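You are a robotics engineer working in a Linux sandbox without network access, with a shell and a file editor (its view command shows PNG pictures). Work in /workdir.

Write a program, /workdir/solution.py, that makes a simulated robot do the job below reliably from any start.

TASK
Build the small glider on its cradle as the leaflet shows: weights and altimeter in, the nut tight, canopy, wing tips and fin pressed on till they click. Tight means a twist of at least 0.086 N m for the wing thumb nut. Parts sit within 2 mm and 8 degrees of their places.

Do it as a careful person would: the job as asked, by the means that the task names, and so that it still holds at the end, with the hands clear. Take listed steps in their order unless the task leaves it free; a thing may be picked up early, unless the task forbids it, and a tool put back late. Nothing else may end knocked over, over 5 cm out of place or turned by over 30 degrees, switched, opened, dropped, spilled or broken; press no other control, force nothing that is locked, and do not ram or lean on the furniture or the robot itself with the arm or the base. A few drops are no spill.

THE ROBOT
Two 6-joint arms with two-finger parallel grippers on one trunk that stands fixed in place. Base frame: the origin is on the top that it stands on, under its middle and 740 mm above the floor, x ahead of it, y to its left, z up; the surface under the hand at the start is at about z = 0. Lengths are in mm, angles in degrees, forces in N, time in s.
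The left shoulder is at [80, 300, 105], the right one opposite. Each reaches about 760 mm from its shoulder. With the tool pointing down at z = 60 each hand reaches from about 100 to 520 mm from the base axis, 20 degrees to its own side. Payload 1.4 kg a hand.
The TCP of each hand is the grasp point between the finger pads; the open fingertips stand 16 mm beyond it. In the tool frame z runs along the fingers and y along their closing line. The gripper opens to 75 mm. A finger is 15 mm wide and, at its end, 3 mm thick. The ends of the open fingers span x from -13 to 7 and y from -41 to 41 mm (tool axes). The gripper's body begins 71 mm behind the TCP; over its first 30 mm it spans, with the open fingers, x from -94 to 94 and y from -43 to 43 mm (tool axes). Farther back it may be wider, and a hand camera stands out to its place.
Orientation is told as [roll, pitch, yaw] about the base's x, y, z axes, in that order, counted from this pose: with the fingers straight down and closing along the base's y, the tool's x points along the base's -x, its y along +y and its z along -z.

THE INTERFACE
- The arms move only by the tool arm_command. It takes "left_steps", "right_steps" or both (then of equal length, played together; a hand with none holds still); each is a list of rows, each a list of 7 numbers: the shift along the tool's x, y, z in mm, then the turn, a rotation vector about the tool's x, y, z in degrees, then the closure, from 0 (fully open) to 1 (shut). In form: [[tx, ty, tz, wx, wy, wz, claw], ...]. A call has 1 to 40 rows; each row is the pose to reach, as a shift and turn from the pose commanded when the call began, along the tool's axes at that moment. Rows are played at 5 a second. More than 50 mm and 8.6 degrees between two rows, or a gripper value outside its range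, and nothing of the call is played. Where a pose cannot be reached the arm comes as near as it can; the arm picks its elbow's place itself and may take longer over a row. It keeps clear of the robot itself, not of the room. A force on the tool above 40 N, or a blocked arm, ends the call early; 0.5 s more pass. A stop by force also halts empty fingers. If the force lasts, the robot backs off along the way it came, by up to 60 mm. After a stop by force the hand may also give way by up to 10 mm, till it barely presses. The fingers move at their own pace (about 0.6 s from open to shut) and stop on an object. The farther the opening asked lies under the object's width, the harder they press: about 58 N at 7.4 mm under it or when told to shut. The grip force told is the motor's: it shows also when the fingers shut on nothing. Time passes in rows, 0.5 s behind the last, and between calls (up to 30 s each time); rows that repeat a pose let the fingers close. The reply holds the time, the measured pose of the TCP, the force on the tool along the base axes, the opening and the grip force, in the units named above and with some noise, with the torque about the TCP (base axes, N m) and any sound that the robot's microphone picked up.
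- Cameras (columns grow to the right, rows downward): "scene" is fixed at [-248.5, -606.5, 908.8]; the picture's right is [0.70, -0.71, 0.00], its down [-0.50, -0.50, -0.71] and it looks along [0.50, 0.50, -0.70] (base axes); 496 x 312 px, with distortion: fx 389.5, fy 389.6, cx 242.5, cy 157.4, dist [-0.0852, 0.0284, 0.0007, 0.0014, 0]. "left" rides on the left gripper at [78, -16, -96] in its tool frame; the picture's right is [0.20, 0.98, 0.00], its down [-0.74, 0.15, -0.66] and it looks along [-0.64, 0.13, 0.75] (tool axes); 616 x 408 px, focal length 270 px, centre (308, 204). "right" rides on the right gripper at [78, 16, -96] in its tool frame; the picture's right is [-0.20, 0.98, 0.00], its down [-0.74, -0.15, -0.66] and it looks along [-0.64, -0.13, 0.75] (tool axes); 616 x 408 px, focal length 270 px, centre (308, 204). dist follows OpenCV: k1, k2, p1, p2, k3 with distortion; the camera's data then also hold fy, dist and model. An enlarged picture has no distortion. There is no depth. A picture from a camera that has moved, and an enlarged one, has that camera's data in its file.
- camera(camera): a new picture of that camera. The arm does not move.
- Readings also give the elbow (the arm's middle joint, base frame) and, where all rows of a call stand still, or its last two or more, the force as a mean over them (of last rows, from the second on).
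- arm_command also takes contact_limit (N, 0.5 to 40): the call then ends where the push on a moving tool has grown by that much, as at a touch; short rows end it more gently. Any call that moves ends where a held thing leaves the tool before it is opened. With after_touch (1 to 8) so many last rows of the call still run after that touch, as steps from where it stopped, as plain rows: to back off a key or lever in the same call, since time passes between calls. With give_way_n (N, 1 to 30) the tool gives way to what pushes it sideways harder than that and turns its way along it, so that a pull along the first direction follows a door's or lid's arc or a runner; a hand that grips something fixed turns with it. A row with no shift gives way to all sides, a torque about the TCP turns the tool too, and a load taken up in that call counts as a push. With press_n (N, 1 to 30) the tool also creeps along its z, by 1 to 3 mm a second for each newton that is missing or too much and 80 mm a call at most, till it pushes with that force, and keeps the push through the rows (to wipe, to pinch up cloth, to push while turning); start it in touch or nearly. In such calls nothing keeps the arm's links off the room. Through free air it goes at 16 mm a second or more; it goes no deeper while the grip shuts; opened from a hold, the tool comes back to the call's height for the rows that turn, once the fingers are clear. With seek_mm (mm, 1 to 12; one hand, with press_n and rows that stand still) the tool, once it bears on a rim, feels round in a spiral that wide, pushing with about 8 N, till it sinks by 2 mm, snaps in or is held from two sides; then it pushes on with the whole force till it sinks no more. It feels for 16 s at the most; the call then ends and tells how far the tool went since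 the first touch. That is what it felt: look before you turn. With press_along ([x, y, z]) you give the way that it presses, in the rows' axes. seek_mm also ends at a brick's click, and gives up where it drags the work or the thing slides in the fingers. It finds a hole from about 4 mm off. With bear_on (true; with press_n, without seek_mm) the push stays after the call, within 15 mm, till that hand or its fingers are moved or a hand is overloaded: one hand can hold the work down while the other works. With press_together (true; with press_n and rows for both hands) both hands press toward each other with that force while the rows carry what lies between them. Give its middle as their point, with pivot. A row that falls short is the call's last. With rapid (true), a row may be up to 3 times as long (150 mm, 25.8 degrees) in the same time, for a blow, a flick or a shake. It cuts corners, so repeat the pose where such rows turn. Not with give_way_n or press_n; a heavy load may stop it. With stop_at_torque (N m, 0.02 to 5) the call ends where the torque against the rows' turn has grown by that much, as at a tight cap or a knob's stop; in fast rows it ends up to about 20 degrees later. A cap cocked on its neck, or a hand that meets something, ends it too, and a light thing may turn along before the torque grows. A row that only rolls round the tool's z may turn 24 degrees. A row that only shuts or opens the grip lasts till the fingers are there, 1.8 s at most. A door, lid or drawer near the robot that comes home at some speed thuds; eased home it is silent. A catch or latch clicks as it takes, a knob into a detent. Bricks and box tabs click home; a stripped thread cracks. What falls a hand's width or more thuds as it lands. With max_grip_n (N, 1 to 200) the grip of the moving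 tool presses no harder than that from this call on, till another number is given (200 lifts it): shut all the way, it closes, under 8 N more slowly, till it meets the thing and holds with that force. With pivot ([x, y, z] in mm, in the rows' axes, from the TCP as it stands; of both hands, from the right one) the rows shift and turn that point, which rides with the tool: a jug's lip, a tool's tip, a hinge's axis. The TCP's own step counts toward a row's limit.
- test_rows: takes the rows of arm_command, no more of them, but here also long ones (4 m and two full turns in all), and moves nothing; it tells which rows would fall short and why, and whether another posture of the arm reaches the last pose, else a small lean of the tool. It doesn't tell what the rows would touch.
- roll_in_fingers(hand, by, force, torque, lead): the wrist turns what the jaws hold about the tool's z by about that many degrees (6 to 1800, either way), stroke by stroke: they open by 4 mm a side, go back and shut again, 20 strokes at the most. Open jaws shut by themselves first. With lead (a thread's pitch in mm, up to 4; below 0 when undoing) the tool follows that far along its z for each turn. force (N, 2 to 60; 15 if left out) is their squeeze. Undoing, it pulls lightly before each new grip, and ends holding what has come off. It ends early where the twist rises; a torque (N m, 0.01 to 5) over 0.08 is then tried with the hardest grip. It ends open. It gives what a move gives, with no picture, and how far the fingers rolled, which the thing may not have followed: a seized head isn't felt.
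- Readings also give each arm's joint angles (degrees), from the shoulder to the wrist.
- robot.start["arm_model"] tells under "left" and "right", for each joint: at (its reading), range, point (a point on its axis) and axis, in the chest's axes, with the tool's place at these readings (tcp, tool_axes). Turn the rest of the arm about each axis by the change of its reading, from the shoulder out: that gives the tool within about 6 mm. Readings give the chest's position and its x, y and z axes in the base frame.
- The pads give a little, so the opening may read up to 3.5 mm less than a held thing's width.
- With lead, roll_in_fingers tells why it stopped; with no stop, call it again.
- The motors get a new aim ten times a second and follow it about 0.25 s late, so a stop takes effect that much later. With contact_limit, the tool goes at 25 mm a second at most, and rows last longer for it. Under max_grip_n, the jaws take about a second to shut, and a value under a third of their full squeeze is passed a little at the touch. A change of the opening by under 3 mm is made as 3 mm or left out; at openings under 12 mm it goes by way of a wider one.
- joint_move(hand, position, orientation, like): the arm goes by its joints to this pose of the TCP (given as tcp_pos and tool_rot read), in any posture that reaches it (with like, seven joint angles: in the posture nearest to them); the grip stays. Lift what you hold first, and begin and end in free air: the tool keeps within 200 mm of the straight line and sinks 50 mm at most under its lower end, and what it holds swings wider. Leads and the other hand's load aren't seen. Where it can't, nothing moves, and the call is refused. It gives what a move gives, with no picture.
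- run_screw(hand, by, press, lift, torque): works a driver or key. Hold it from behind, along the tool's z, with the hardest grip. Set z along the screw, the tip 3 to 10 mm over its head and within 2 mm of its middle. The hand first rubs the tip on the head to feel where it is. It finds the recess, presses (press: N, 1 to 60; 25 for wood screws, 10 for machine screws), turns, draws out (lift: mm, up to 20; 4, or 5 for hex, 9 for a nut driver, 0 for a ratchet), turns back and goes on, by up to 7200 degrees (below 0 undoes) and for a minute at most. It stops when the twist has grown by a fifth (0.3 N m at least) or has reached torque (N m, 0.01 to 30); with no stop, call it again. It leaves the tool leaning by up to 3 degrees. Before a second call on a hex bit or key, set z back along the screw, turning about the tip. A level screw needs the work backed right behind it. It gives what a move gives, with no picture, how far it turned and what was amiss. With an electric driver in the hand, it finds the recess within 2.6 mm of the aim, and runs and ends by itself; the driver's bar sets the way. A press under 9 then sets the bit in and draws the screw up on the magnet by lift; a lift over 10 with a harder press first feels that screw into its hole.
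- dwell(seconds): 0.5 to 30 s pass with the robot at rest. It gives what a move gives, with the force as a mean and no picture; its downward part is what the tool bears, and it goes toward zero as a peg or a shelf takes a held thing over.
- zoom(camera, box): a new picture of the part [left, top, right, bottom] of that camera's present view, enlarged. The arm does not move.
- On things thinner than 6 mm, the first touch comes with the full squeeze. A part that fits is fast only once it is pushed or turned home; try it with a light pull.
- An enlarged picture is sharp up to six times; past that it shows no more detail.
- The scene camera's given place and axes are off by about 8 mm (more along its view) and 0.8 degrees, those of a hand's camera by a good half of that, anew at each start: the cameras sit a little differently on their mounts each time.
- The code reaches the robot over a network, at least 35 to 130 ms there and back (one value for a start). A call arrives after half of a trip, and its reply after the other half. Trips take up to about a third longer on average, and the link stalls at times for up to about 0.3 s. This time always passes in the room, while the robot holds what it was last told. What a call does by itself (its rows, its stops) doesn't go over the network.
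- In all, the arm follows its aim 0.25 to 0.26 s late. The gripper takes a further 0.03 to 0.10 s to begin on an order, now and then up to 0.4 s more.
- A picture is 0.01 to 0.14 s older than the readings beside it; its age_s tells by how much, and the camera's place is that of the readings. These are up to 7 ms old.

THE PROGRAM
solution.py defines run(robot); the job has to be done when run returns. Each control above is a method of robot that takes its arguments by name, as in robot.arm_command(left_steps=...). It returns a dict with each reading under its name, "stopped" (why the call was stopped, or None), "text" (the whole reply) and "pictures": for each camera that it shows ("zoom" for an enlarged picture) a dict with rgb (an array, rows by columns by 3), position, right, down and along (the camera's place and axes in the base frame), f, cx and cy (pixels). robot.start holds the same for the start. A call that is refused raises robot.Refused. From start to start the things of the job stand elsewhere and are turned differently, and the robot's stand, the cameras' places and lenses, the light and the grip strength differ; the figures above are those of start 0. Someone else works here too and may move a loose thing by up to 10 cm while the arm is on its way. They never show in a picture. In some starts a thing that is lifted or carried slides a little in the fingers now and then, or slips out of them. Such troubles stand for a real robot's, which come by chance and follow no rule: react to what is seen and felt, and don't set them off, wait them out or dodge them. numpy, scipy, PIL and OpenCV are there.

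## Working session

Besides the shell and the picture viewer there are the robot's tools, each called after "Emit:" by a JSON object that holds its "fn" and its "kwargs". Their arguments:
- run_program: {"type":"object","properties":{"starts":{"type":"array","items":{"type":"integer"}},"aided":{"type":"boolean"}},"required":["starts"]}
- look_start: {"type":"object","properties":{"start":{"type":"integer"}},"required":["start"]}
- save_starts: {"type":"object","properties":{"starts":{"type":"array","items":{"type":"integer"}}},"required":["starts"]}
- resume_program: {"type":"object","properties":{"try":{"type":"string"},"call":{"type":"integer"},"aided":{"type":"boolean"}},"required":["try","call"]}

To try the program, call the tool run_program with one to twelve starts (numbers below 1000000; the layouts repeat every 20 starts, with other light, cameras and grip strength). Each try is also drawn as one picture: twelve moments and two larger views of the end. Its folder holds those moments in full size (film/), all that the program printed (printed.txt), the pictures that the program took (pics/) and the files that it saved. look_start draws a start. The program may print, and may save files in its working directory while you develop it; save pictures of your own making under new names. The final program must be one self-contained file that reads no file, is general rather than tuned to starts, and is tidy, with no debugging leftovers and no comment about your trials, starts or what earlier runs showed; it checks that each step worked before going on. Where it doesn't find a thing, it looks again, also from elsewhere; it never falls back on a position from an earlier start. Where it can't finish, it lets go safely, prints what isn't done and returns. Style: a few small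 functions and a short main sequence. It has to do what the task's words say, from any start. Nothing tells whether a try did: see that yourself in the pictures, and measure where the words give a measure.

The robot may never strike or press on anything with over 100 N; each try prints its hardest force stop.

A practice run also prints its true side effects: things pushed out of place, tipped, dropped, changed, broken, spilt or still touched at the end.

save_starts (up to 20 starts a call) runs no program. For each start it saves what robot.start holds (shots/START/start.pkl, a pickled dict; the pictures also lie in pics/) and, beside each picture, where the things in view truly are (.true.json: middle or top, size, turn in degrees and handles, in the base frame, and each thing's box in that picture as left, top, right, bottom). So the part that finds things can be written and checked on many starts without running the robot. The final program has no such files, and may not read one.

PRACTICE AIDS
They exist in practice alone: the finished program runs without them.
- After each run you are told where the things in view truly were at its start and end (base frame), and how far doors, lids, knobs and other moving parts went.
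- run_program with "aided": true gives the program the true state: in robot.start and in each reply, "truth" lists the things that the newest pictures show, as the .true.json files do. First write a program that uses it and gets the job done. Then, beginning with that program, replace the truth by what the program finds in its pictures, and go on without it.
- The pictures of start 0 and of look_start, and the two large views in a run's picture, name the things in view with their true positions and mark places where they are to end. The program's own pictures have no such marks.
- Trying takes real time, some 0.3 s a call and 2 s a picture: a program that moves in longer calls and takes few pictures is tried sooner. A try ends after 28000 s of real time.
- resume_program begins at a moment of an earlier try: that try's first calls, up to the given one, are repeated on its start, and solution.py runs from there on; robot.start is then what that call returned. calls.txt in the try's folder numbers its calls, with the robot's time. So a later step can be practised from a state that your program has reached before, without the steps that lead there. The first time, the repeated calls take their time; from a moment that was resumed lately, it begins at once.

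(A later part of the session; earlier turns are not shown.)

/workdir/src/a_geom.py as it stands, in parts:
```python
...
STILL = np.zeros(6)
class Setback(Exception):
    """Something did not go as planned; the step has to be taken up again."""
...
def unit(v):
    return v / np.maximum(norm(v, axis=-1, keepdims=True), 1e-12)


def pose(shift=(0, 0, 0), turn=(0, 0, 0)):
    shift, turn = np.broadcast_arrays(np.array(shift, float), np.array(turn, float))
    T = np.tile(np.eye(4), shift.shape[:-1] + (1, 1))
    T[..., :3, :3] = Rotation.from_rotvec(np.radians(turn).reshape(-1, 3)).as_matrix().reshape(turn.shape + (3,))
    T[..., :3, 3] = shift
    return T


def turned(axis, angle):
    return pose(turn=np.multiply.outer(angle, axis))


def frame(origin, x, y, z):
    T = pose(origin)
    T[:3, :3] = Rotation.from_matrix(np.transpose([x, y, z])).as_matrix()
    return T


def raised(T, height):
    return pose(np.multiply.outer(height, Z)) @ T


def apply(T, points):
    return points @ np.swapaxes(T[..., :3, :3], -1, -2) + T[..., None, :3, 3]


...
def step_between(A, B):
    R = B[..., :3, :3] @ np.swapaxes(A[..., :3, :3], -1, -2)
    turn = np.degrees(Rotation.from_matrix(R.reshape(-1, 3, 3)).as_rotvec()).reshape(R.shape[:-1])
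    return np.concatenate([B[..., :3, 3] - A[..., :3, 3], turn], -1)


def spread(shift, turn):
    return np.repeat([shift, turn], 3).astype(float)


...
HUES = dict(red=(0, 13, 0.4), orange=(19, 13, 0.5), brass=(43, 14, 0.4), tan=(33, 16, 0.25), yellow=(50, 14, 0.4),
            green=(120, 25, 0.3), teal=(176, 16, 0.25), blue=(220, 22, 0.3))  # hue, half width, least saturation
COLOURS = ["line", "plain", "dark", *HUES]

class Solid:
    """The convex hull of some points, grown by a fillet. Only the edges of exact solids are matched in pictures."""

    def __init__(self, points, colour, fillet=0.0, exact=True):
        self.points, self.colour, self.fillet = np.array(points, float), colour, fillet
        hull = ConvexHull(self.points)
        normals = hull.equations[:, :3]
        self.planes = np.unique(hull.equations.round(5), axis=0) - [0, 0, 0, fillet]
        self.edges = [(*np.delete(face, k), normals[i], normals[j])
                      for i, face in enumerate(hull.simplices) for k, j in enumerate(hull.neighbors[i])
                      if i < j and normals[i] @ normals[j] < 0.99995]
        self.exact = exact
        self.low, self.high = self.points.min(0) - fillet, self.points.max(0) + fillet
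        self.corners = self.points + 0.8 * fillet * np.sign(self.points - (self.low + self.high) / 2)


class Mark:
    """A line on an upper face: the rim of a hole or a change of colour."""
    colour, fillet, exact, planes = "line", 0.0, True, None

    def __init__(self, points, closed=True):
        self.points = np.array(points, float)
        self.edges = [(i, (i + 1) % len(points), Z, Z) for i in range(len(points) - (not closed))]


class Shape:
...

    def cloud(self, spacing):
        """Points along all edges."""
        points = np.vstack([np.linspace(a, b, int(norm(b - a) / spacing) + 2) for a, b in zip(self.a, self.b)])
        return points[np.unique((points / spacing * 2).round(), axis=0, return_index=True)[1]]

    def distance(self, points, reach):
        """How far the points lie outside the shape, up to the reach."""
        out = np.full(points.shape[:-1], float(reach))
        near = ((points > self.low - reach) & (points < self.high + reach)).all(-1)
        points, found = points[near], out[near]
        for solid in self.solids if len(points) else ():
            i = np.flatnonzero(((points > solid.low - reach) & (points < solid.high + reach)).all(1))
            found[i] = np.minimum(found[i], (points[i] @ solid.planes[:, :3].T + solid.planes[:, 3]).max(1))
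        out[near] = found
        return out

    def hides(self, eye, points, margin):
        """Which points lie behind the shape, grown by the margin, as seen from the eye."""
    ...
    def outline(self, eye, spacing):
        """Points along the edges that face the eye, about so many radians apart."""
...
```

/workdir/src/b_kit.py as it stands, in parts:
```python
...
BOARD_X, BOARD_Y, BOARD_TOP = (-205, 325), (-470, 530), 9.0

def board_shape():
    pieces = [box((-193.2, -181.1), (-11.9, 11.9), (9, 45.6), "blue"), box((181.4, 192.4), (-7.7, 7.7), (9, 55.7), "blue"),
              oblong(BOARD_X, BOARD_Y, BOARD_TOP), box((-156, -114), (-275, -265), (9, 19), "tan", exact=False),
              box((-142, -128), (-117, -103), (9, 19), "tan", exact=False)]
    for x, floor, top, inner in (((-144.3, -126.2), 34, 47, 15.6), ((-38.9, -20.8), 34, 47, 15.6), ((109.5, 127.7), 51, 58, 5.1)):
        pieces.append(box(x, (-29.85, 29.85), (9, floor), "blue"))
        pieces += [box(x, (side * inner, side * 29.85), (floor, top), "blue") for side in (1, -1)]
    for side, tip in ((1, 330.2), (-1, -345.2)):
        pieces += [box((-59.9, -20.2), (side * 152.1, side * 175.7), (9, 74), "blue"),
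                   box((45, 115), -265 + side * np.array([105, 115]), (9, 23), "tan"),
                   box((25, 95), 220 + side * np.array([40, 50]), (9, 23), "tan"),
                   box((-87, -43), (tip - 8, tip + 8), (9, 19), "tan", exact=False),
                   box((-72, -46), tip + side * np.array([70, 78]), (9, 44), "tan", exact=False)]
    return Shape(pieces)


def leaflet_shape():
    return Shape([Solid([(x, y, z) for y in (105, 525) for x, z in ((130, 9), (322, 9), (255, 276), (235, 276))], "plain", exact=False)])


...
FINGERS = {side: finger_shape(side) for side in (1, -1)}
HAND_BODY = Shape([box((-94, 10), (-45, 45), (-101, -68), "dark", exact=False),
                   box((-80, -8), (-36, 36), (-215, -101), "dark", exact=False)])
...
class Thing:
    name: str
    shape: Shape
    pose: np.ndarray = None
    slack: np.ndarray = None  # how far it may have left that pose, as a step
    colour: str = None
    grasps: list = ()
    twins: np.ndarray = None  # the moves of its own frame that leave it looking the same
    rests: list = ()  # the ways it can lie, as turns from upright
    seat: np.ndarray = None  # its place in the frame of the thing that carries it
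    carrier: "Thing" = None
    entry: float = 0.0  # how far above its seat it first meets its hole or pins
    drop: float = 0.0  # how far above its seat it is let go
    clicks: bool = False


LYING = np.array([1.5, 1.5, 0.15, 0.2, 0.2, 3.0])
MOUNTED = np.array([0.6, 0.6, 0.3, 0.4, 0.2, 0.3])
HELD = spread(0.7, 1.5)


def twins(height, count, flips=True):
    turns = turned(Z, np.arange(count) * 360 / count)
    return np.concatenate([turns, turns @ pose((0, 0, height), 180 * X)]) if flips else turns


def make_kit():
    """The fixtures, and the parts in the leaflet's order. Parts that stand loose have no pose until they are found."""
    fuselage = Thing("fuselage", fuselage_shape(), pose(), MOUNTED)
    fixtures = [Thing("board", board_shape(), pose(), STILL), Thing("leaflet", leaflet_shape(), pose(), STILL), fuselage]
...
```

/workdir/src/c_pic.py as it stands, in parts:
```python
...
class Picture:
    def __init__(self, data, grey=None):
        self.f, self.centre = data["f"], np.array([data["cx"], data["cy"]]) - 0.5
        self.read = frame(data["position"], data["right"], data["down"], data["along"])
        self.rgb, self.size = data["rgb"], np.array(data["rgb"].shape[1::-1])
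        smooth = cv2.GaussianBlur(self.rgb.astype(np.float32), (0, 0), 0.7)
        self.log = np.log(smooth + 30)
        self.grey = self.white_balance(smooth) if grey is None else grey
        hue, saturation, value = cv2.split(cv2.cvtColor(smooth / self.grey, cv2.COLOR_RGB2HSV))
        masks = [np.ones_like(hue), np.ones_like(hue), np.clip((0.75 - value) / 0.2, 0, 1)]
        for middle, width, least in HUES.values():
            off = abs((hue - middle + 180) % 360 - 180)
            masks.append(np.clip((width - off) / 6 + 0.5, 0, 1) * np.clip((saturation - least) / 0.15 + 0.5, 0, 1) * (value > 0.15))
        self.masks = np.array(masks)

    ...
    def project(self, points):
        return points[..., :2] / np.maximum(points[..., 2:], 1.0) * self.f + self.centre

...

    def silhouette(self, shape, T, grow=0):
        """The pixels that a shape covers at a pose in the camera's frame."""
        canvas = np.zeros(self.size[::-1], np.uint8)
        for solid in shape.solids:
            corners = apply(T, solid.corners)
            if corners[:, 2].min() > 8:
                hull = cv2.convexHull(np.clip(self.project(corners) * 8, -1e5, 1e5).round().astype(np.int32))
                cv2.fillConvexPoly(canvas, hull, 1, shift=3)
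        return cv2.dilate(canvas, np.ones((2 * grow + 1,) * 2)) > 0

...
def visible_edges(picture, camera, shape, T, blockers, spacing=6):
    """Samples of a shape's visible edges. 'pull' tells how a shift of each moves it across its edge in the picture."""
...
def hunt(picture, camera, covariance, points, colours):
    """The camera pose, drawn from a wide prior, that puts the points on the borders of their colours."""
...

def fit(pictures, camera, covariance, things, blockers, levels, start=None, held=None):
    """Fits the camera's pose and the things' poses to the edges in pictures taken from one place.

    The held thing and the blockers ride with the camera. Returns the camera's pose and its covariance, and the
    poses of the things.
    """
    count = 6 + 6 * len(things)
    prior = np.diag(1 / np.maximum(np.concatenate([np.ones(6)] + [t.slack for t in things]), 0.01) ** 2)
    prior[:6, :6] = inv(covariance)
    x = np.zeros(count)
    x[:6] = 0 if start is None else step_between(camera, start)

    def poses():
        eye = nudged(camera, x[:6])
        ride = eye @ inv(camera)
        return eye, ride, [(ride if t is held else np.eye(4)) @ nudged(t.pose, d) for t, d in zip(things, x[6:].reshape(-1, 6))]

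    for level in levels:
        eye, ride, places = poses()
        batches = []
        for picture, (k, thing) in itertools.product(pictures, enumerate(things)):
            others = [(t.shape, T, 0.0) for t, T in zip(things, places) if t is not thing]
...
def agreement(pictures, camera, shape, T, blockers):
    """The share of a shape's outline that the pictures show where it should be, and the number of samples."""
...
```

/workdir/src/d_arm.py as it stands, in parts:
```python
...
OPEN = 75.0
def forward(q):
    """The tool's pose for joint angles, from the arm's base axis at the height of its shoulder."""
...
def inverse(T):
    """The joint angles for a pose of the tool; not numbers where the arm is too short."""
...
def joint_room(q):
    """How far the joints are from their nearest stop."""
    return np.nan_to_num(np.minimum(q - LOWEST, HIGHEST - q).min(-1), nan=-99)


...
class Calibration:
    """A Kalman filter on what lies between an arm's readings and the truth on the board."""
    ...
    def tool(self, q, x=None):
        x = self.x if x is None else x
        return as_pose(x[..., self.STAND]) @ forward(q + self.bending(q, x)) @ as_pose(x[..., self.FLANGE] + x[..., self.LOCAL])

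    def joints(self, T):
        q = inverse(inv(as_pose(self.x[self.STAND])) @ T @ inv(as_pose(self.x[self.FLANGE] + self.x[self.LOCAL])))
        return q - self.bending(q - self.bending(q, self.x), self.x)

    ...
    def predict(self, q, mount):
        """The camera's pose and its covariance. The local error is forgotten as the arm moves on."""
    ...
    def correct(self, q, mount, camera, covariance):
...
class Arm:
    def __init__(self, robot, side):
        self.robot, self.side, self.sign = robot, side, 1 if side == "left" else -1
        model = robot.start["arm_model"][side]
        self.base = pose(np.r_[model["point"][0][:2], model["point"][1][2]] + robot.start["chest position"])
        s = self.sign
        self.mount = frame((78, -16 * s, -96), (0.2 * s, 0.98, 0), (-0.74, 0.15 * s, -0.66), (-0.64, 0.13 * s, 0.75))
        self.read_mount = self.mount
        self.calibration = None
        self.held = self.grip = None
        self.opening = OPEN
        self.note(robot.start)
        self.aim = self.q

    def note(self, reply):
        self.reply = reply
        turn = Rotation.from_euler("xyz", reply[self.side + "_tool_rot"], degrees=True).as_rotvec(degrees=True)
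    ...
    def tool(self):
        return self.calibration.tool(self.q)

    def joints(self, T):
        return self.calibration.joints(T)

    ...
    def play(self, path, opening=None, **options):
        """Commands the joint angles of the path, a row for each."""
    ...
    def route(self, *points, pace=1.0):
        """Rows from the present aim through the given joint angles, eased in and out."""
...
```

```bash
cd /workdir/src; python - <<'E'
import re
s=open('a_geom.py').read()
s=s.replace('COLOURS = ["line", "plain", "dark", *HUES]','COLOURS = ["line", "plain", "printed", "dark", *HUES]')
a=s.index('    def cloud(self, spacing):'); b=s.index('    def distance(self')
s=s[:a]+s[b:]
s=s.replace('''        self.corners = self.points + 0.8 * fillet * np.sign(self.points - (self.low + self.high) / 2)
''','''        self.corners = self.points + 0.8 * fillet * np.sign(self.points - (self.low + self.high) / 2)
        self.faces = hull.simplices

    def skin(self, spacing):
        """Points all over the surface."""
        points = [self.corners]
        for face in self.corners[self.faces]:
            n = int(np.ptp(face, axis=0).max() / spacing) + 1
            points.append(np.array([(i, j, n - i - j) for i in range(n + 1) for j in range(n + 1 - i)]) @ face / n)
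        points = np.vstack(points)
        return points[np.unique((points / spacing).round(), axis=0, return_index=True)[1]]
''')
open('a_geom.py','w').write(s)
s=open('c_pic.py').read()
s=s.replace("masks = [np.ones_like(hue), np.ones_like(hue), np.clip((0.75 - value) / 0.2, 0, 1)]","masks = [np.ones_like(hue)] * 3 + [np.clip((0.75 - value) / 0.2, 0, 1)]")
s=s.replace('''    def silhouette(self, shape, T, grow=0):
        """The pixels that a shape covers at a pose in the camera's frame."""''','''    def silhouette(self, solids, T):
        """The pixels that solids cover at a pose in the camera's frame."""''').replace("for solid in shape.solids:\n            corners","for solid in solids:\n            corners").replace("        return cv2.dilate(canvas, np.ones((2 * grow + 1,) * 2)) > 0","        return canvas")
open('c_pic.py','w').write(s)
s=open('b_kit.py').read()
s=s.replace('(235, 276))], "plain", exact=False)','(235, 276))], "printed", exact=False)')
s=s.replace('''def board_shape():''','''def floor_height(points):
    x, y = points[..., 0], points[..., 1]
    return BOARD_TOP * ((x > BOARD_X[0]) & (x < BOARD_X[1]) & (y > BOARD_Y[0]) & (y < BOARD_Y[1]))


def board_shape():''')
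s=s.replace('''    clicks: bool = False
''','''    clicks: bool = False
    sighting: tuple = None  # the last picture in which it was found

    def lying(self, rest, place, yaw):
        """Its pose when it lies on the board or the table with its middle over the place."""
        T = turned(Z, yaw) @ rest @ pose(-self.shape.middle)
        return pose((*place[:2], floor_height(place) - apply(T, self.shape.corners)[:, 2].min())) @ T

    @property
    def middle(self):
        return apply(self.pose, self.shape.middle[None])[0]

    @property
    def goal(self):
        return self.carrier.pose @ self.seat
''')
open('b_kit.py','w').write(s)
s=open('d_arm.py').read()
s=s.replace('''        s = self.sign
        self.mount = frame((78, -16 * s, -96), (0.2 * s, 0.98, 0), (-0.74, 0.15 * s, -0.66), (-0.64, 0.13 * s, 0.75))
        self.read_mount = self.mount
''','').replace('''        self.aim = self.q

    def note''','''        self.aim = self.q
        self.mount = self.read_mount = inv(self.base @ self.read) @ Picture(robot.start["pictures"][side]).read

    def note''')
open('d_arm.py','w').write(s)
E
cat > e_see.py <<'E'
# ------------------------------------------------------------------------------------------------------------ seeing

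@dataclass
class View:
    arm: Arm
    pictures: list
    camera: np.ndarray
    hand: list  # the parts of the hand, which hide things


def grown(mask, pixels):
    return cv2.dilate(mask, np.ones((2 * pixels + 1,) * 2, np.uint8))


def alike(a, b):
    return a in (b, "printed") or (a in HUES and b in HUES and abs(HUES[a][0] - HUES[b][0]) < 26)


def overlap(evidence, silhouette):
    """How well a silhouette covers the pixels of the thing's colour, 1 at best."""
    area = silhouette.sum() + 1.0
    inside, around = evidence[silhouette > 0], evidence[grown(silhouette, int(area ** 0.5 / 5) + 1) > silhouette]
    return (inside.sum() - (around > 0).sum()) / max((inside != 0).sum(), 0.5 * area)


class Bench:
    """What is known of the things on the table, and how the hand cameras keep it up to date."""

    def __init__(self, robot):
        self.robot = robot
        self.arms = [Arm(robot, "left"), Arm(robot, "right")]
        self.fixtures, self.parts = make_kit()

    def known(self, *but):
        return [thing for thing in self.fixtures + self.parts if thing.pose is not None and thing not in but]

    def blockers(self, view, thing):
        return view.hand + [(other.shape, other.pose, 0.0) for other in self.known(thing)]

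    def photo(self, arm):
        picture = Picture(self.robot.camera(camera=arm.side)["pictures"][arm.side])
        arm.q = inverse(inv(arm.base) @ picture.read @ inv(arm.read_mount))
        return picture

    def zoom(self, arm, wide, camera, point, width):
        """An enlarged picture of so many mm round the point."""
        seen = inv(camera)[:3] @ np.r_[point, 1]
        half = wide.size / 2 * np.clip(width * wide.f / max(seen[2], 1) / wide.size[1], 1 / 6, 0.9)
        middle = np.clip(wide.project(seen), half, wide.size - half)
        box = np.r_[middle - half, middle + half].astype(int).tolist()
        return Picture(self.robot.zoom(camera=arm.side, box=box)["pictures"]["zoom"], wide.grey)

    def look(self, arm, *details):
        """Takes a picture, and one more of each detail (point, width); corrects the arm's and the things' poses."""
        pictures = [self.photo(arm)]
        camera, covariance = arm.calibration.predict(arm.q, arm.mount)
        hand = arm.fingers(arm.tool, 2.5)
        things = [thing for thing in self.known() if all(thing is not a.held for a in self.arms if a is not arm)]
        if arm.held:
            arm.held.pose = arm.tool @ arm.grip
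        doubt = np.sqrt(np.diag(covariance) @ spread(1, 3 ** 2) / 3)
        eye = hunt(pictures[0], camera, covariance, *self.landmarks(camera, arm)) if doubt > 5 else camera
        levels = [level for level in (5, 3) if level < 2 * doubt] + [1.6, 0.8]
        eye, posterior, places = fit(pictures, camera, covariance, things, hand, levels, eye, arm.held)
        pictures += [self.zoom(arm, pictures[0], eye, *detail) for detail in details]
        if details:
            eye, posterior, places = fit(pictures, camera, covariance, things, hand, (1.0, 0.5, 0.25), eye, arm.held, places)
        view = View(arm, pictures, eye, arm.fingers(eye @ inv(arm.mount), 2.5))
        shares = [agreement(pictures, eye, thing.shape, T, view.hand + [(t.shape, U, 0.0) for t, U in zip(things, places) if t is not thing])
                  for thing, T in zip(things, places)]
        view.shares = dict(zip(things, shares))
        share, count = np.array([s for thing, s in view.shares.items() if thing is not arm.held]).T
        view.trust = share @ count / (count.sum() + 10)
        if view.trust > 0.55:
            arm.calibration.correct(arm.q, arm.mount, eye, posterior)
        for thing, T, (share, count) in zip(things, places, shares):
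            if share > 0.55 and count > 15 and thing is arm.held:
                arm.grip = arm.mount @ inv(eye) @ T
                thing.pose = arm.tool @ arm.grip
            elif share > 0.55 and count > 15 and view.trust > 0.55:
                thing.pose = T
        return view

    def landmarks(self, camera, arm):
        """Points on the outlines of the brightly coloured things, and their colours."""
        points, colours = [], []
        for thing in self.known(arm.held):
            eye = (inv(thing.pose) @ camera)[:3, 3]
            s = thing.shape.outline(eye, 0.015)
            keep = s["rim"] & (s["colour"] >= COLOURS.index("red")) & (s["colour"] != COLOURS.index("tan"))
            keep &= ~thing.shape.hides(eye, s["point"] + 1.5 * s["out"] + 60 * unit(s["point"] - eye), 0)
            points.append(apply(thing.pose, s["point"][keep]))
            colours.append(s["colour"][keep])
        return np.vstack(points), np.concatenate(colours)

    def calibrate_mount(self, arm):
        """Finds where the camera truly sits on the hand from the outlines of the fingers."""
        covariance = np.diag(spread(3.5, 0.35) ** 2)
        for opening in (20, 45, OPEN):
            arm.play([arm.aim] * 4, opening)
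            picture = self.photo(arm)
            fingers = [Thing("finger", shape, T, STILL) for shape, T, _ in arm.fingers(pose(), 0)]
            edges = [visible_edges(picture, arm.mount, t.shape, t.pose, []) for t in fingers]
            points = np.vstack([s["point"][s["rim"]] for s in edges])
            start = hunt(picture, arm.mount, covariance, points, np.full(len(points), COLOURS.index("dark")))
            arm.mount, covariance, _ = fit([picture], arm.mount, covariance, fingers, [], (1.0, 0.5, 0.3), start)
            covariance += np.diag(spread(0.4, 0.03) ** 2)

    def evidence(self, view, picture, thing):
        """For each pixel: 1 where it has the thing's colour, 0 where other things may hide it, -1 elsewhere."""
        hidden, confusing = np.zeros((2, *picture.size[::-1]), np.uint8)
        for shape, T, _ in self.blockers(view, thing):
            hidden |= picture.silhouette(shape.solids, inv(view.camera) @ T)
            confusing |= picture.silhouette([s for s in shape.solids if alike(s.colour, thing.colour)], inv(view.camera) @ T)
        blur = int(picture.f / 250) + 1
        own = (picture.masks[COLOURS.index(thing.colour)] > 0.5) & (grown(confusing, blur + 1) == 0)
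        own = cv2.morphologyEx(own.astype(np.uint8), cv2.MORPH_CLOSE, np.ones((blur + 1, blur + 1)))
        cv2.drawContours(own, cv2.findContours(own, cv2.RETR_EXTERNAL, cv2.CHAIN_APPROX_SIMPLE)[0], -1, 1, -1)
        return np.where(own, 1, np.where(grown(hidden, blur + 1), 0, -1)).astype(np.float32)

    def blobs(self, view, picture, evidence, thing):
        """The places of the patches that could be the thing, the likeliest first."""
        found = []
        size = np.sort(thing.shape.high - thing.shape.low)
        _, _, stats, middles = cv2.connectedComponentsWithStats((evidence > 0).astype(np.uint8))
        for area, uv in zip(stats[1:, cv2.CC_STAT_AREA], middles[1:]):
            place = self.on_floor(view, picture, uv, size[0] / 2)
            depth = (place - view.camera[:3, 3]) @ view.camera[:3, 2]
            share = area * (depth / picture.f) ** 2 / (size[1] * size[2])
            if area > 15 and 40 < depth < 550 and 0.15 < share < 2.5 and -450 < place[0] < 330 and abs(place[1]) < 600:
                found.append((abs(np.log(share)), place))
        return [place for _, place in sorted(found, key=lambda entry: entry[0])]

    @staticmethod
    def on_floor(view, picture, uv, height):
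        eye, ray = view.camera[:3, 3], view.camera[:3, :3] @ picture.ray(uv)
        place = eye + ray * (BOARD_TOP + height - eye[2]) / min(ray[2], -0.01)
        return eye + ray * (floor_height(place) + height - eye[2]) / min(ray[2], -0.01)

    def guesses(self, view, picture, evidence, thing, place):
        """The ways of lying near the place whose silhouettes fit best."""
        small = cv2.resize(evidence, None, fx=0.25, fy=0.25, interpolation=cv2.INTER_AREA)
        scored = []
        for rest in thing.rests:
            symmetric = len(thing.twins) > 8 and abs(rest[2, 2]) > 0.9
            for yaw in range(0, 1 if symmetric else 180 if len(thing.twins) > 1 else 360, 12):
                T = thing.lying(rest, place, yaw)
                middle = apply(T, thing.shape.middle[None])[0]
                stencil = picture.silhouette(thing.shape.solids, inv(view.camera) @ T).astype(np.float32)
                stencil = cv2.resize(stencil, None, fx=0.25, fy=0.25, interpolation=cv2.INTER_AREA)
                reach = int(stencil.sum() ** 0.5 / 2) + 2
                scores = cv2.matchTemplate(np.pad(small, reach), stencil, cv2.TM_CCORR)
                _, best, _, where = cv2.minMaxLoc(scores)
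                uv = picture.project(inv(view.camera)[:3] @ np.r_[middle, 1]) + 4 * (np.array(where) - reach)
                moved = self.on_floor(view, picture, uv, middle[2] - floor_height(middle))
                scored.append((best, id(rest), yaw // 90, thing.lying(rest, moved, yaw)))
        kinds = {(rest, quarter): T for _, rest, quarter, T in sorted(scored, key=lambda entry: entry[0])}
        return list(kinds.values())

    def find(self, view, thing):
        """Searches a fresh view for the thing, lying anywhere. Tells whether it is there."""
        wide = view.pictures[0]
        for place in self.blobs(view, wide, self.evidence(view, wide, thing), thing)[:3]:
            picture = self.zoom(view.arm, wide, view.camera, place, 1.5 * norm(thing.shape.high - thing.shape.low) + 15)
            sighting = view, picture, self.evidence(view, picture, thing)
            blockers = self.blockers(view, thing)

            def cover(T, view, picture, evidence):
                return overlap(evidence, picture.silhouette(thing.shape.solids, inv(view.camera) @ T))

            scored = []
            for T in sorted(self.guesses(*sighting, thing, place), key=lambda T: -cover(T, *sighting))[:4]:
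                guess = Thing("guess", thing.shape, T, LYING * [3, 3, 1, 1, 1, 3])
                T = fit([picture], view.camera, 1e-6 * np.eye(6), [guess], blockers, (2, 1, 0.5))[2][0]
                now = min(cover(T, *sighting) + 0.1, agreement([picture], view.camera, thing.shape, T, blockers)[0] + 0.1)
                before = max(cover(T, *thing.sighting), 0) if thing.sighting else 0
                scored.append((now + cover(T, *sighting) + before, now, T))
            _, quality, T = max(scored, key=lambda entry: entry[0])
            note("find", thing.name, [np.round(s[:2], 2) for s in scored], step_between(pose(), T).round(1), picture=(view, picture, thing, T))
            if quality > 0.7:
                thing.pose, thing.slack, thing.sighting = T, LYING, sighting
                return True
        return False


E
python - <<'E'
s=open('c_pic.py').read()
s=s.replace("levels, start=None, held=None):","levels, start=None, held=None, places=None):")
s=s.replace('''    x[:6] = 0 if start is None else step_between(camera, start)
''','''    x[:6] = 0 if start is None else step_between(camera, start)
    for k, (thing, T) in enumerate(zip(things, places or ()), 1):
        x[6 * k:6 * k + 6] = step_between(thing.pose, camera @ inv(start) @ T if thing is held else T)
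''')
open('c_pic.py','w').write(s)
E
cat > f_plan.py <<'E'
# ---------------------------------------------------------------------------------------------------------- planning

FINGER_SKIN = {side: np.vstack([solid.skin(spacing) for solid, spacing in zip(shape.solids, (5, 11, 16))])
               for side, shape in FINGERS.items()}
BODY_SKIN = np.vstack([solid.skin(spacing) for solid, spacing in zip(HAND_BODY.solids, (22, 36))])
CAMERA_SKIN = box((-15, 15), (-15, 15), (-28, 2), "dark").skin(14)
SPARE = 4.0  # between each open finger and the thing


def hand_points(arm, gap):
    """Points on the hand, and how far each should keep from things."""
    points = np.vstack([skin + side * gap / 2 * Y for side, skin in FINGER_SKIN.items()] + [BODY_SKIN, apply(arm.mount, CAMERA_SKIN)])
    return points, np.minimum(0.3 + 0.08 * (16 - points[:, 2]), 8)


def clearance(things, tools, points, margins, reach=12):
    """For each pose of the tool, how far its points stay beyond their margins from the floor and the things."""
    world = apply(tools, points)
    room = (world[..., 2] - floor_height(world) - margins).min(-1)
    low, high = world.min(-2) - reach - 8, world.max(-2) + reach + 8
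    for thing in things:
        corners = apply(thing.pose, thing.shape.corners)
        near = np.flatnonzero((room > -5) & (low < corners.max(0)).all(-1) & (high > corners.min(0)).all(-1))
        distance = thing.shape.distance(apply(inv(thing.pose) @ tools[near], points), reach + 8)
        room[near] = np.minimum(room[near], (distance - margins).min(-1))
    return np.minimum(room, reach)


def grasp_options(bench, arm, thing, T, rise, grasps=None):
    """For each grasp, the cost of having it on the thing at the pose T, and the best such pose of the tool."""
    grasps = grasps or thing.grasps
    tools = T @ thing.twins @ np.array([grasp.tool for grasp in grasps])[:, None]
    room = np.minimum(joint_room(arm.joints(tools)), joint_room(arm.joints(raised(tools, rise))))
    cost = np.where((room > 3) & (tools[..., 2, 2] < -0.5), np.maximum(12 - room, 0) / 5 + 2 * (1 + tools[..., 2, 2]), np.inf)
    widths = np.array([round(grasp.width / 3) * 3 for grasp in grasps])
    for width in np.unique(widths):
        chosen = np.isfinite(cost) & (widths == width)[:, None]
        points, margins = hand_points(arm, width + 2 * SPARE)
        free = clearance(bench.known(thing), tools[chosen], points, margins, 4)
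        cost[chosen] += np.where(free >= 0, (4 - free) / 4, np.inf)
    return cost.min(1), tools[np.arange(len(grasps)), cost.argmin(1)]


def relay_places(bench, thing):
    """Poses on a free patch of the board, in reach of both arms, where the thing can be put down and taken anew."""
    spots = np.array(list(itertools.product(range(-160, -30, 15), range(-240, 250, 15), [BOARD_TOP + 8])))
    free = np.min([other.shape.distance(apply(inv(other.pose), spots), 80) for other in bench.known(thing)], 0)
    far = np.max([norm(spots - arm.calibration.x[Calibration.STAND][:3], axis=1) for arm in bench.arms], 0)
    spot = spots[np.argmax(free - 0.25 * np.maximum(far - 400, 0) - 0.02 * far)]
    round_thing = len(thing.twins) > 8
    return [thing.lying(rest, spot, yaw) for rest in thing.rests
            for yaw in range(0, 1 if round_thing and abs(rest[2, 2]) > 0.9 else 180 if len(thing.twins) > 1 else 360, 20)]


def plan_carry(bench, thing):
    """The arm, the grasp and the tool's pose to take the thing with, and where to put it down (None: on its seat)."""
    def options(T, rise):
        costs, tools = zip(*[grasp_options(bench, arm, thing, T, rise) for arm in bench.arms])
        return np.concatenate(costs), np.concatenate(tools)

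    own = np.array([grasp.cost for grasp in thing.grasps] * 2)
    first, tools = options(thing.pose, 30)
    places, costs = [None], [options(raised(thing.goal, thing.drop), thing.entry - thing.drop + 22)[0]]
    if (first + own + costs[0]).min() > 5:
        places += relay_places(bench, thing)
        costs += [options(T, 30)[0] for T in places[1:]]
    costs, to_go = np.array(costs), np.r_[0, np.full(len(places) - 1, np.inf)]
    for _ in range(3):
        onward = (to_go[:, None] + costs).min(0) + own
        to_go = np.minimum(to_go, (costs + onward).min(1) + 4)
    total = to_go[:, None] + costs + own + first
    place, k = np.unravel_index(total.argmin(), total.shape)
    if np.isinf(total[place, k]):
        raise Setback("no way to grasp it")
    note("plan", thing.name, total.min().round(1), first[k].round(1), own[k].round(1), costs[place, k].round(1))
    return bench.arms[k // len(thing.grasps)], thing.grasps[k % len(thing.grasps)], tools[k], places[place]


def lifted(arm, q, height):
    """Joint angles that hold the tool so much higher: straight up where the arm reaches, else by the shoulder."""
    up = inverse(raised(forward(q), height))
    return up if joint_room(up) > 2 else q - np.eye(6)[1] * np.degrees(height / norm(forward(q)[:2, 3]))


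def travel(bench, arm, goal, opening=None):
    """Goes to the joint angles by the lowest arch that keeps the hand and its load clear."""
    points, margins = hand_points(arm, max(arm.gap, opening or 0))
    if arm.held:
        load = apply(arm.grip, np.vstack([solid.skin(9) for solid in arm.held.shape.solids]))
        points, margins = np.r_[points, load], np.r_[margins, 0.03 * norm(load, axis=1)]
    arches = []
    for up, down in sorted(itertools.product((0, 25, 50, 80, 120, 170), repeat=2), key=sum):
        way = [arm.aim, lifted(arm, arm.aim, up), lifted(arm, goal, down), goal]
        path = arm.route(*way[1:], pace=0.3)
        tools = arm.calibration.tool(path)
        from_ends = np.minimum(*[norm(step_between(tools, end) * spread(1, 2), axis=1) for end in tools[[0, -1]]])
        room = clearance(bench.known(arm.held), tools, points, margins, 16) - np.minimum(from_ends / 3, 16)
        arches.append((room.min() if joint_room(path).min() > -1 else -99, way))
        if arches[-1][0] > -1:
            break
    room, way = max(arches, key=lambda arch: round(arch[0]))
    note("travel", arm.side, len(arches), round(room, 1))
    arm.play([*arm.route(*way[1:], pace=0.7 if arm.held else 1.0), goal], opening)


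def viewpoint(bench, arm, point, distance, bearing=None, but=None):
    """Joint angles from which the camera sees the point beside the fingers, if it can be along the bearing."""
    yaws, leans = np.reshape(np.meshgrid(np.arange(0, 360, 15), np.arange(-45, 31, 15)), (2, -1))
    tools = turned(Z, yaws) @ turned(Y, leans + 180)
    rays = tools[:, :3, :3] @ unit(np.array([-0.38, 0.08 * arm.sign, 0.92]))
    eyes = point - distance * rays
    tools[:, :3, 3] = eyes - tools[:, :3, :3] @ arm.mount[:3, 3]
    q = arm.joints(tools)
    usable = (joint_room(q) > 5) & (clearance(bench.known(arm.held), tools, *hand_points(arm, OPEN), 25) > 20)
    cost = np.where(usable, abs(q[:, 5]) / 90 + 3 * abs(rays[:, 2] + 0.8), np.inf)
    if bearing is not None:
        cost += 4 * (1 - rays[:, :2] @ bearing[:2])
    for thing in bench.known(but):
        cost += 5 * thing.shape.hides(inv(thing.pose)[:3] @ np.r_[point, 1], apply(inv(thing.pose), eyes), 4)
    return cost.min(), q[cost.argmin()]


E
cd ..; cat > build.py <<'E'
import glob,sys
src=''.join(open(f).read() for f in sorted(glob.glob('/workdir/src/[a-y]_*.py')))
open('/workdir/glider.py','w').write(src+open('/workdir/src/z_dev.py').read())
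open('/workdir/solution.py','w').write(src+open('/workdir/src/z_dev.py').read())
E
cat > src/z_dev.py <<'E'


# DEV
import os, pickle, time
np.set_printoptions(linewidth=200, suppress=True, precision=2)
DEV = dict(n=0, dir='dbg', quiet=False, robot=None)
def overlay(picture, camera, items, hand=()):
    im = (255 * (picture.rgb / 255.) ** 0.75).astype(np.uint8)
    items = list(items) + [(a, b) for a, b, _ in hand]
    for i, (sh, T) in enumerate(items):
        for u in visible_edges(picture, camera, sh, T, [(a, b, 0) for j, (a, b) in enumerate(items) if j != i], 4)['uv']:
            x, y = np.rint(u).astype(int); im[y, x] = (255, 0, 255)
    return im[::-1, ::-1]
def save(ims, tag):
    os.makedirs(DEV['dir'], exist_ok=True); DEV['n'] += 1
    cv2.imwrite('%s/%03d.jpg' % (DEV['dir'], DEV['n']), np.hstack(ims)[..., ::-1], [cv2.IMWRITE_JPEG_QUALITY, 93]); return '#%d' % DEV['n']
def note(*a, picture=None):
    if picture:
        view, pic, thing, T = picture; a += (save([overlay(pic, view.camera, [(thing.shape, T)])], 'find'),)
    if not DEV['quiet']: print('[%d]' % getattr(DEV['robot'], 'count', 0), *a, flush=True)
_look = Bench.look
def look(self, arm, *details):
    before = arm.tool; grip = arm.grip
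    v = _look(self, arm, *details)
    tag = save([overlay(p, v.camera, [(t.shape, t.pose) for t in self.known()], v.hand) for p in v.pictures], 'look')
    note(' look', tag, arm.side[0], 'trust %.2f' % v.trust, step_between(before, arm.tool).round(1), ' '.join('%s:%.2f/%d' % (t.name[:5], s, n) for t, (s, n) in v.shares.items() if n > 15 and (s < 0.7 or t is arm.held)),
         ('grip ' + str(step_between(grip, arm.grip).round(1))) if arm.held else '')
    return v
Bench.look = look
class Recorder:
    def __init__(s, robot):
        s.robot, s.start, s.Refused, s.count = robot, robot.start, robot.Refused, 0
        s.file = open('rec.pkl', 'wb'); pickle.dump(robot.start, s.file)
    def __getattr__(s, name):
        def call(**kw):
            r = getattr(s.robot, name)(**kw); s.count += 1
            pickle.dump((name, kw, r), s.file); s.file.flush()
            extra = {k: v for k, v in r.items() if not k.startswith(('left', 'right', 'chest')) and k not in ('text', 'clock', 'pictures', 'truth') and v}
            if extra: note('REPLY', name, extra, [l for l in r['text'].split('\n') if not l.startswith(('left', 'right', 'chest', 'clock'))])
            return r
        return call
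if 'run' in globals():
    _run = run
    def run(robot):
        DEV['robot'] = Recorder(robot); t = time.time()
        try: _run(DEV['robot'])
        finally: print('real %.0f s, cpu %.0f s' % (time.time() - t, time.process_time()))
E
python build.py; cat > tplan.py <<'E'
from glider import *
import json,sys,time
def setup(s):
    st=pickle.load(open(f'shots/{s}/start.pkl','rb'))
    class R: start=st
    b=Bench(R); th={}
    for c in ['scene','left','right']:
        for t in json.load(open(f'shots/{s}/pics/000_{c}.true.json'))['things']: th[(t['name'],tuple(t['centre']))]=t
    th=list(th.values()); F=np.array([t for t in th if 'fusel' in t['name']][0]['centre'])*[1,1,0]
    for a in b.arms: a.calibration=Calibration(np.r_[a.base[:3,3]-F,0,0,0],spread(1,1))
    W=[t for t in th if 'weight' in t['name']]
    for p in b.parts:
        if p.pose is None:
            t=(W.pop() if W else None) if 'weight' in p.name else ([t for t in th if p.name in t['name']] or [None])[0]
            if t: p.pose=p.lying(p.rests[1 if t['tilt'] else 0],np.array(t['centre'])-F,t['yaw']+90)
    return b,F
if __name__=='__main__':
  DEV['quiet']=True
  for s in map(int,sys.argv[1:]):
    b,F=setup(s); out=[]; t0=time.time()
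    for p in b.parts:
        txt=''
        for leg in range(4 if p.pose is not None else 0):
            try: arm,g,T,place=plan_carry(b,p)
            except Setback as e: txt+='FAIL'; break
            txt+='%s%d'%(arm.side[0],round(np.degrees(np.arccos(abs(g.tool[2,2])))))
            if place is None: break
            p.pose=place; txt+='>'
        p.pose=p.goal; out.append(p.name[:4]+':'+txt)
    print(s,F[:2],' '.join(out),'%.0fs'%(time.time()-t0),flush=True)
E
python tplan.py $(seq 0 19)
```

```text
0 [363. -50.] fron:l5 rear:r0 alti:l10 cano:r0 wing:r10 wash:r10 nut:r10 gree:l5 red :r0 tail:r35 fin:r30 3s
1 [ 413. -100.] fron: rear: alti:l35 cano:r20 wing:r10 wash:r10 nut:r10 gree:l10 red :r0 tail:FAIL fin:r35 1s
2 [ 413. -100.] fron:r45 rear:r0 alti:l15 cano:l0>r0 wing:r10 wash:r10 nut:r15 gree:l10 red :r0 tail:FAIL fin:r35 3s
3 [ 413. -100.] fron: rear: alti:r20 cano:l25 wing:r10 wash:r10 nut:FAIL gree:l10 red :r0 tail:FAIL fin:r35 1s
4 [ 413. -100.] fron: rear: alti:l25 cano:r20 wing:r10 wash:r10 nut:r15 gree:l10 red :r0 tail:FAIL fin:r35 1s
5 [413.   0.] fron:l0 rear: alti:l10 cano:l0>l5 wing:r20 wash:l15 nut:FAIL gree:l5 red :r5 tail:FAIL fin:r45 2s
6 [363. -50.] fron:l50 rear: alti:l25 cano:l5 wing:r10 wash:r10 nut:r10 gree:l5 red :r0 tail:r35 fin:r30 3s
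7 [363. -50.] fron: rear: alti:l10 cano:l15 wing:r10 wash:r10 nut:r10 gree:l5 red :r0 tail:r35 fin:r30 1s
8 [413.   0.] fron: rear: alti:l10 cano:l15 wing:r20 wash:l15 nut:FAIL gree:l5 red :r5 tail:FAIL fin:r45 1s
9 [ 413. -100.] fron: rear: alti:r5 cano:l5>r0 wing:r10 wash:r10 nut:r10 gree:l10 red :r0 tail:FAIL fin:r35 1s
10 [ 413. -150.] fron:r0 rear:r0 alti:r20 cano:l25 wing:r0 wash:r5 nut: gree:l15 red :r0 tail:FAIL fin:r30 2s
11 [ 413. -100.] fron: rear: alti:l25 cano:l10 wing:r10 wash:r10 nut:r10 gree:l10 red :r0 tail:FAIL fin:r35 1s
12 [ 413. -100.] fron: rear: alti:l25 cano:r20 wing:r10 wash:r10 nut:r10 gree:l10 red :r0 tail:FAIL fin:r35 1s
13 [ 363. -100.] fron: rear: alti: cano:l10 wing:r10 wash:r5 nut:FAIL gree:l5 red :r0 tail:r30 fin:r25 1s
14 [ 363. -100.] fron:r0 rear:r45 alti:l10 cano:r0 wing:r10 wash:r5 nut:r5 gree:l5 red :r0 tail:r30 fin:r25 3s
15 [ 413. -150.] fron: rear: alti:r20 cano:r5 wing:r0 wash:r5 nut: gree:l15 red :r0 tail:FAIL fin:r30 1s
16 [ 363. -100.] fron:r0 rear:r0 alti:l5 cano:r0 wing:r10 wash:r5 nut:r5 gree:l5 red :r0 tail:r30 fin:r25 2s
17 [413.   0.] fron:l0 rear:l5 alti:l10 cano:l30>l5 wing:r20 wash:l15 nut:FAIL gree:l5 red :r5 tail:FAIL fin:r45 3s
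18 [363. -50.] fron:r0 rear: alti:r5 cano:l10 wing:r10 wash:r10 nut:l15 gree:l5 red :r0 tail:r35 fin:r30 2s
19 [363. -50.] fron:l5 rear: alti:l40 cano:r5 wing:r10 wash:r10 nut:r10 gree:l5 red :r0 tail:r35 fin:r30 2s
```

```bash
cd /workdir; ls; ls src runs; wc -l src/*.py
```

```text
__pycache__
arm0.py
ba.pkl
ba.py
ba2.py
build.py
dev.py
glider.py
kin.py
model0.py
old
pics
rect.py
runs
sheet.py
shots
show.py
solution.py
src
start0
t.py
tab.py
tplan.py
vis.py
runs:
002_start1
003_start17
004_start17
005_start5
006_start6
007_start13
007_start4
008_start6
009_start6
010_start6

src:
a_geom.py
b_kit.py
c_pic.py
d_arm.py
e_see.py
f_plan.py
z_dev.py
  197 src/a_geom.py
  184 src/b_kit.py
  173 src/c_pic.py
  155 src/d_arm.py
  185 src/e_see.py
  122 src/f_plan.py
   47 src/z_dev.py
 1063 total
```

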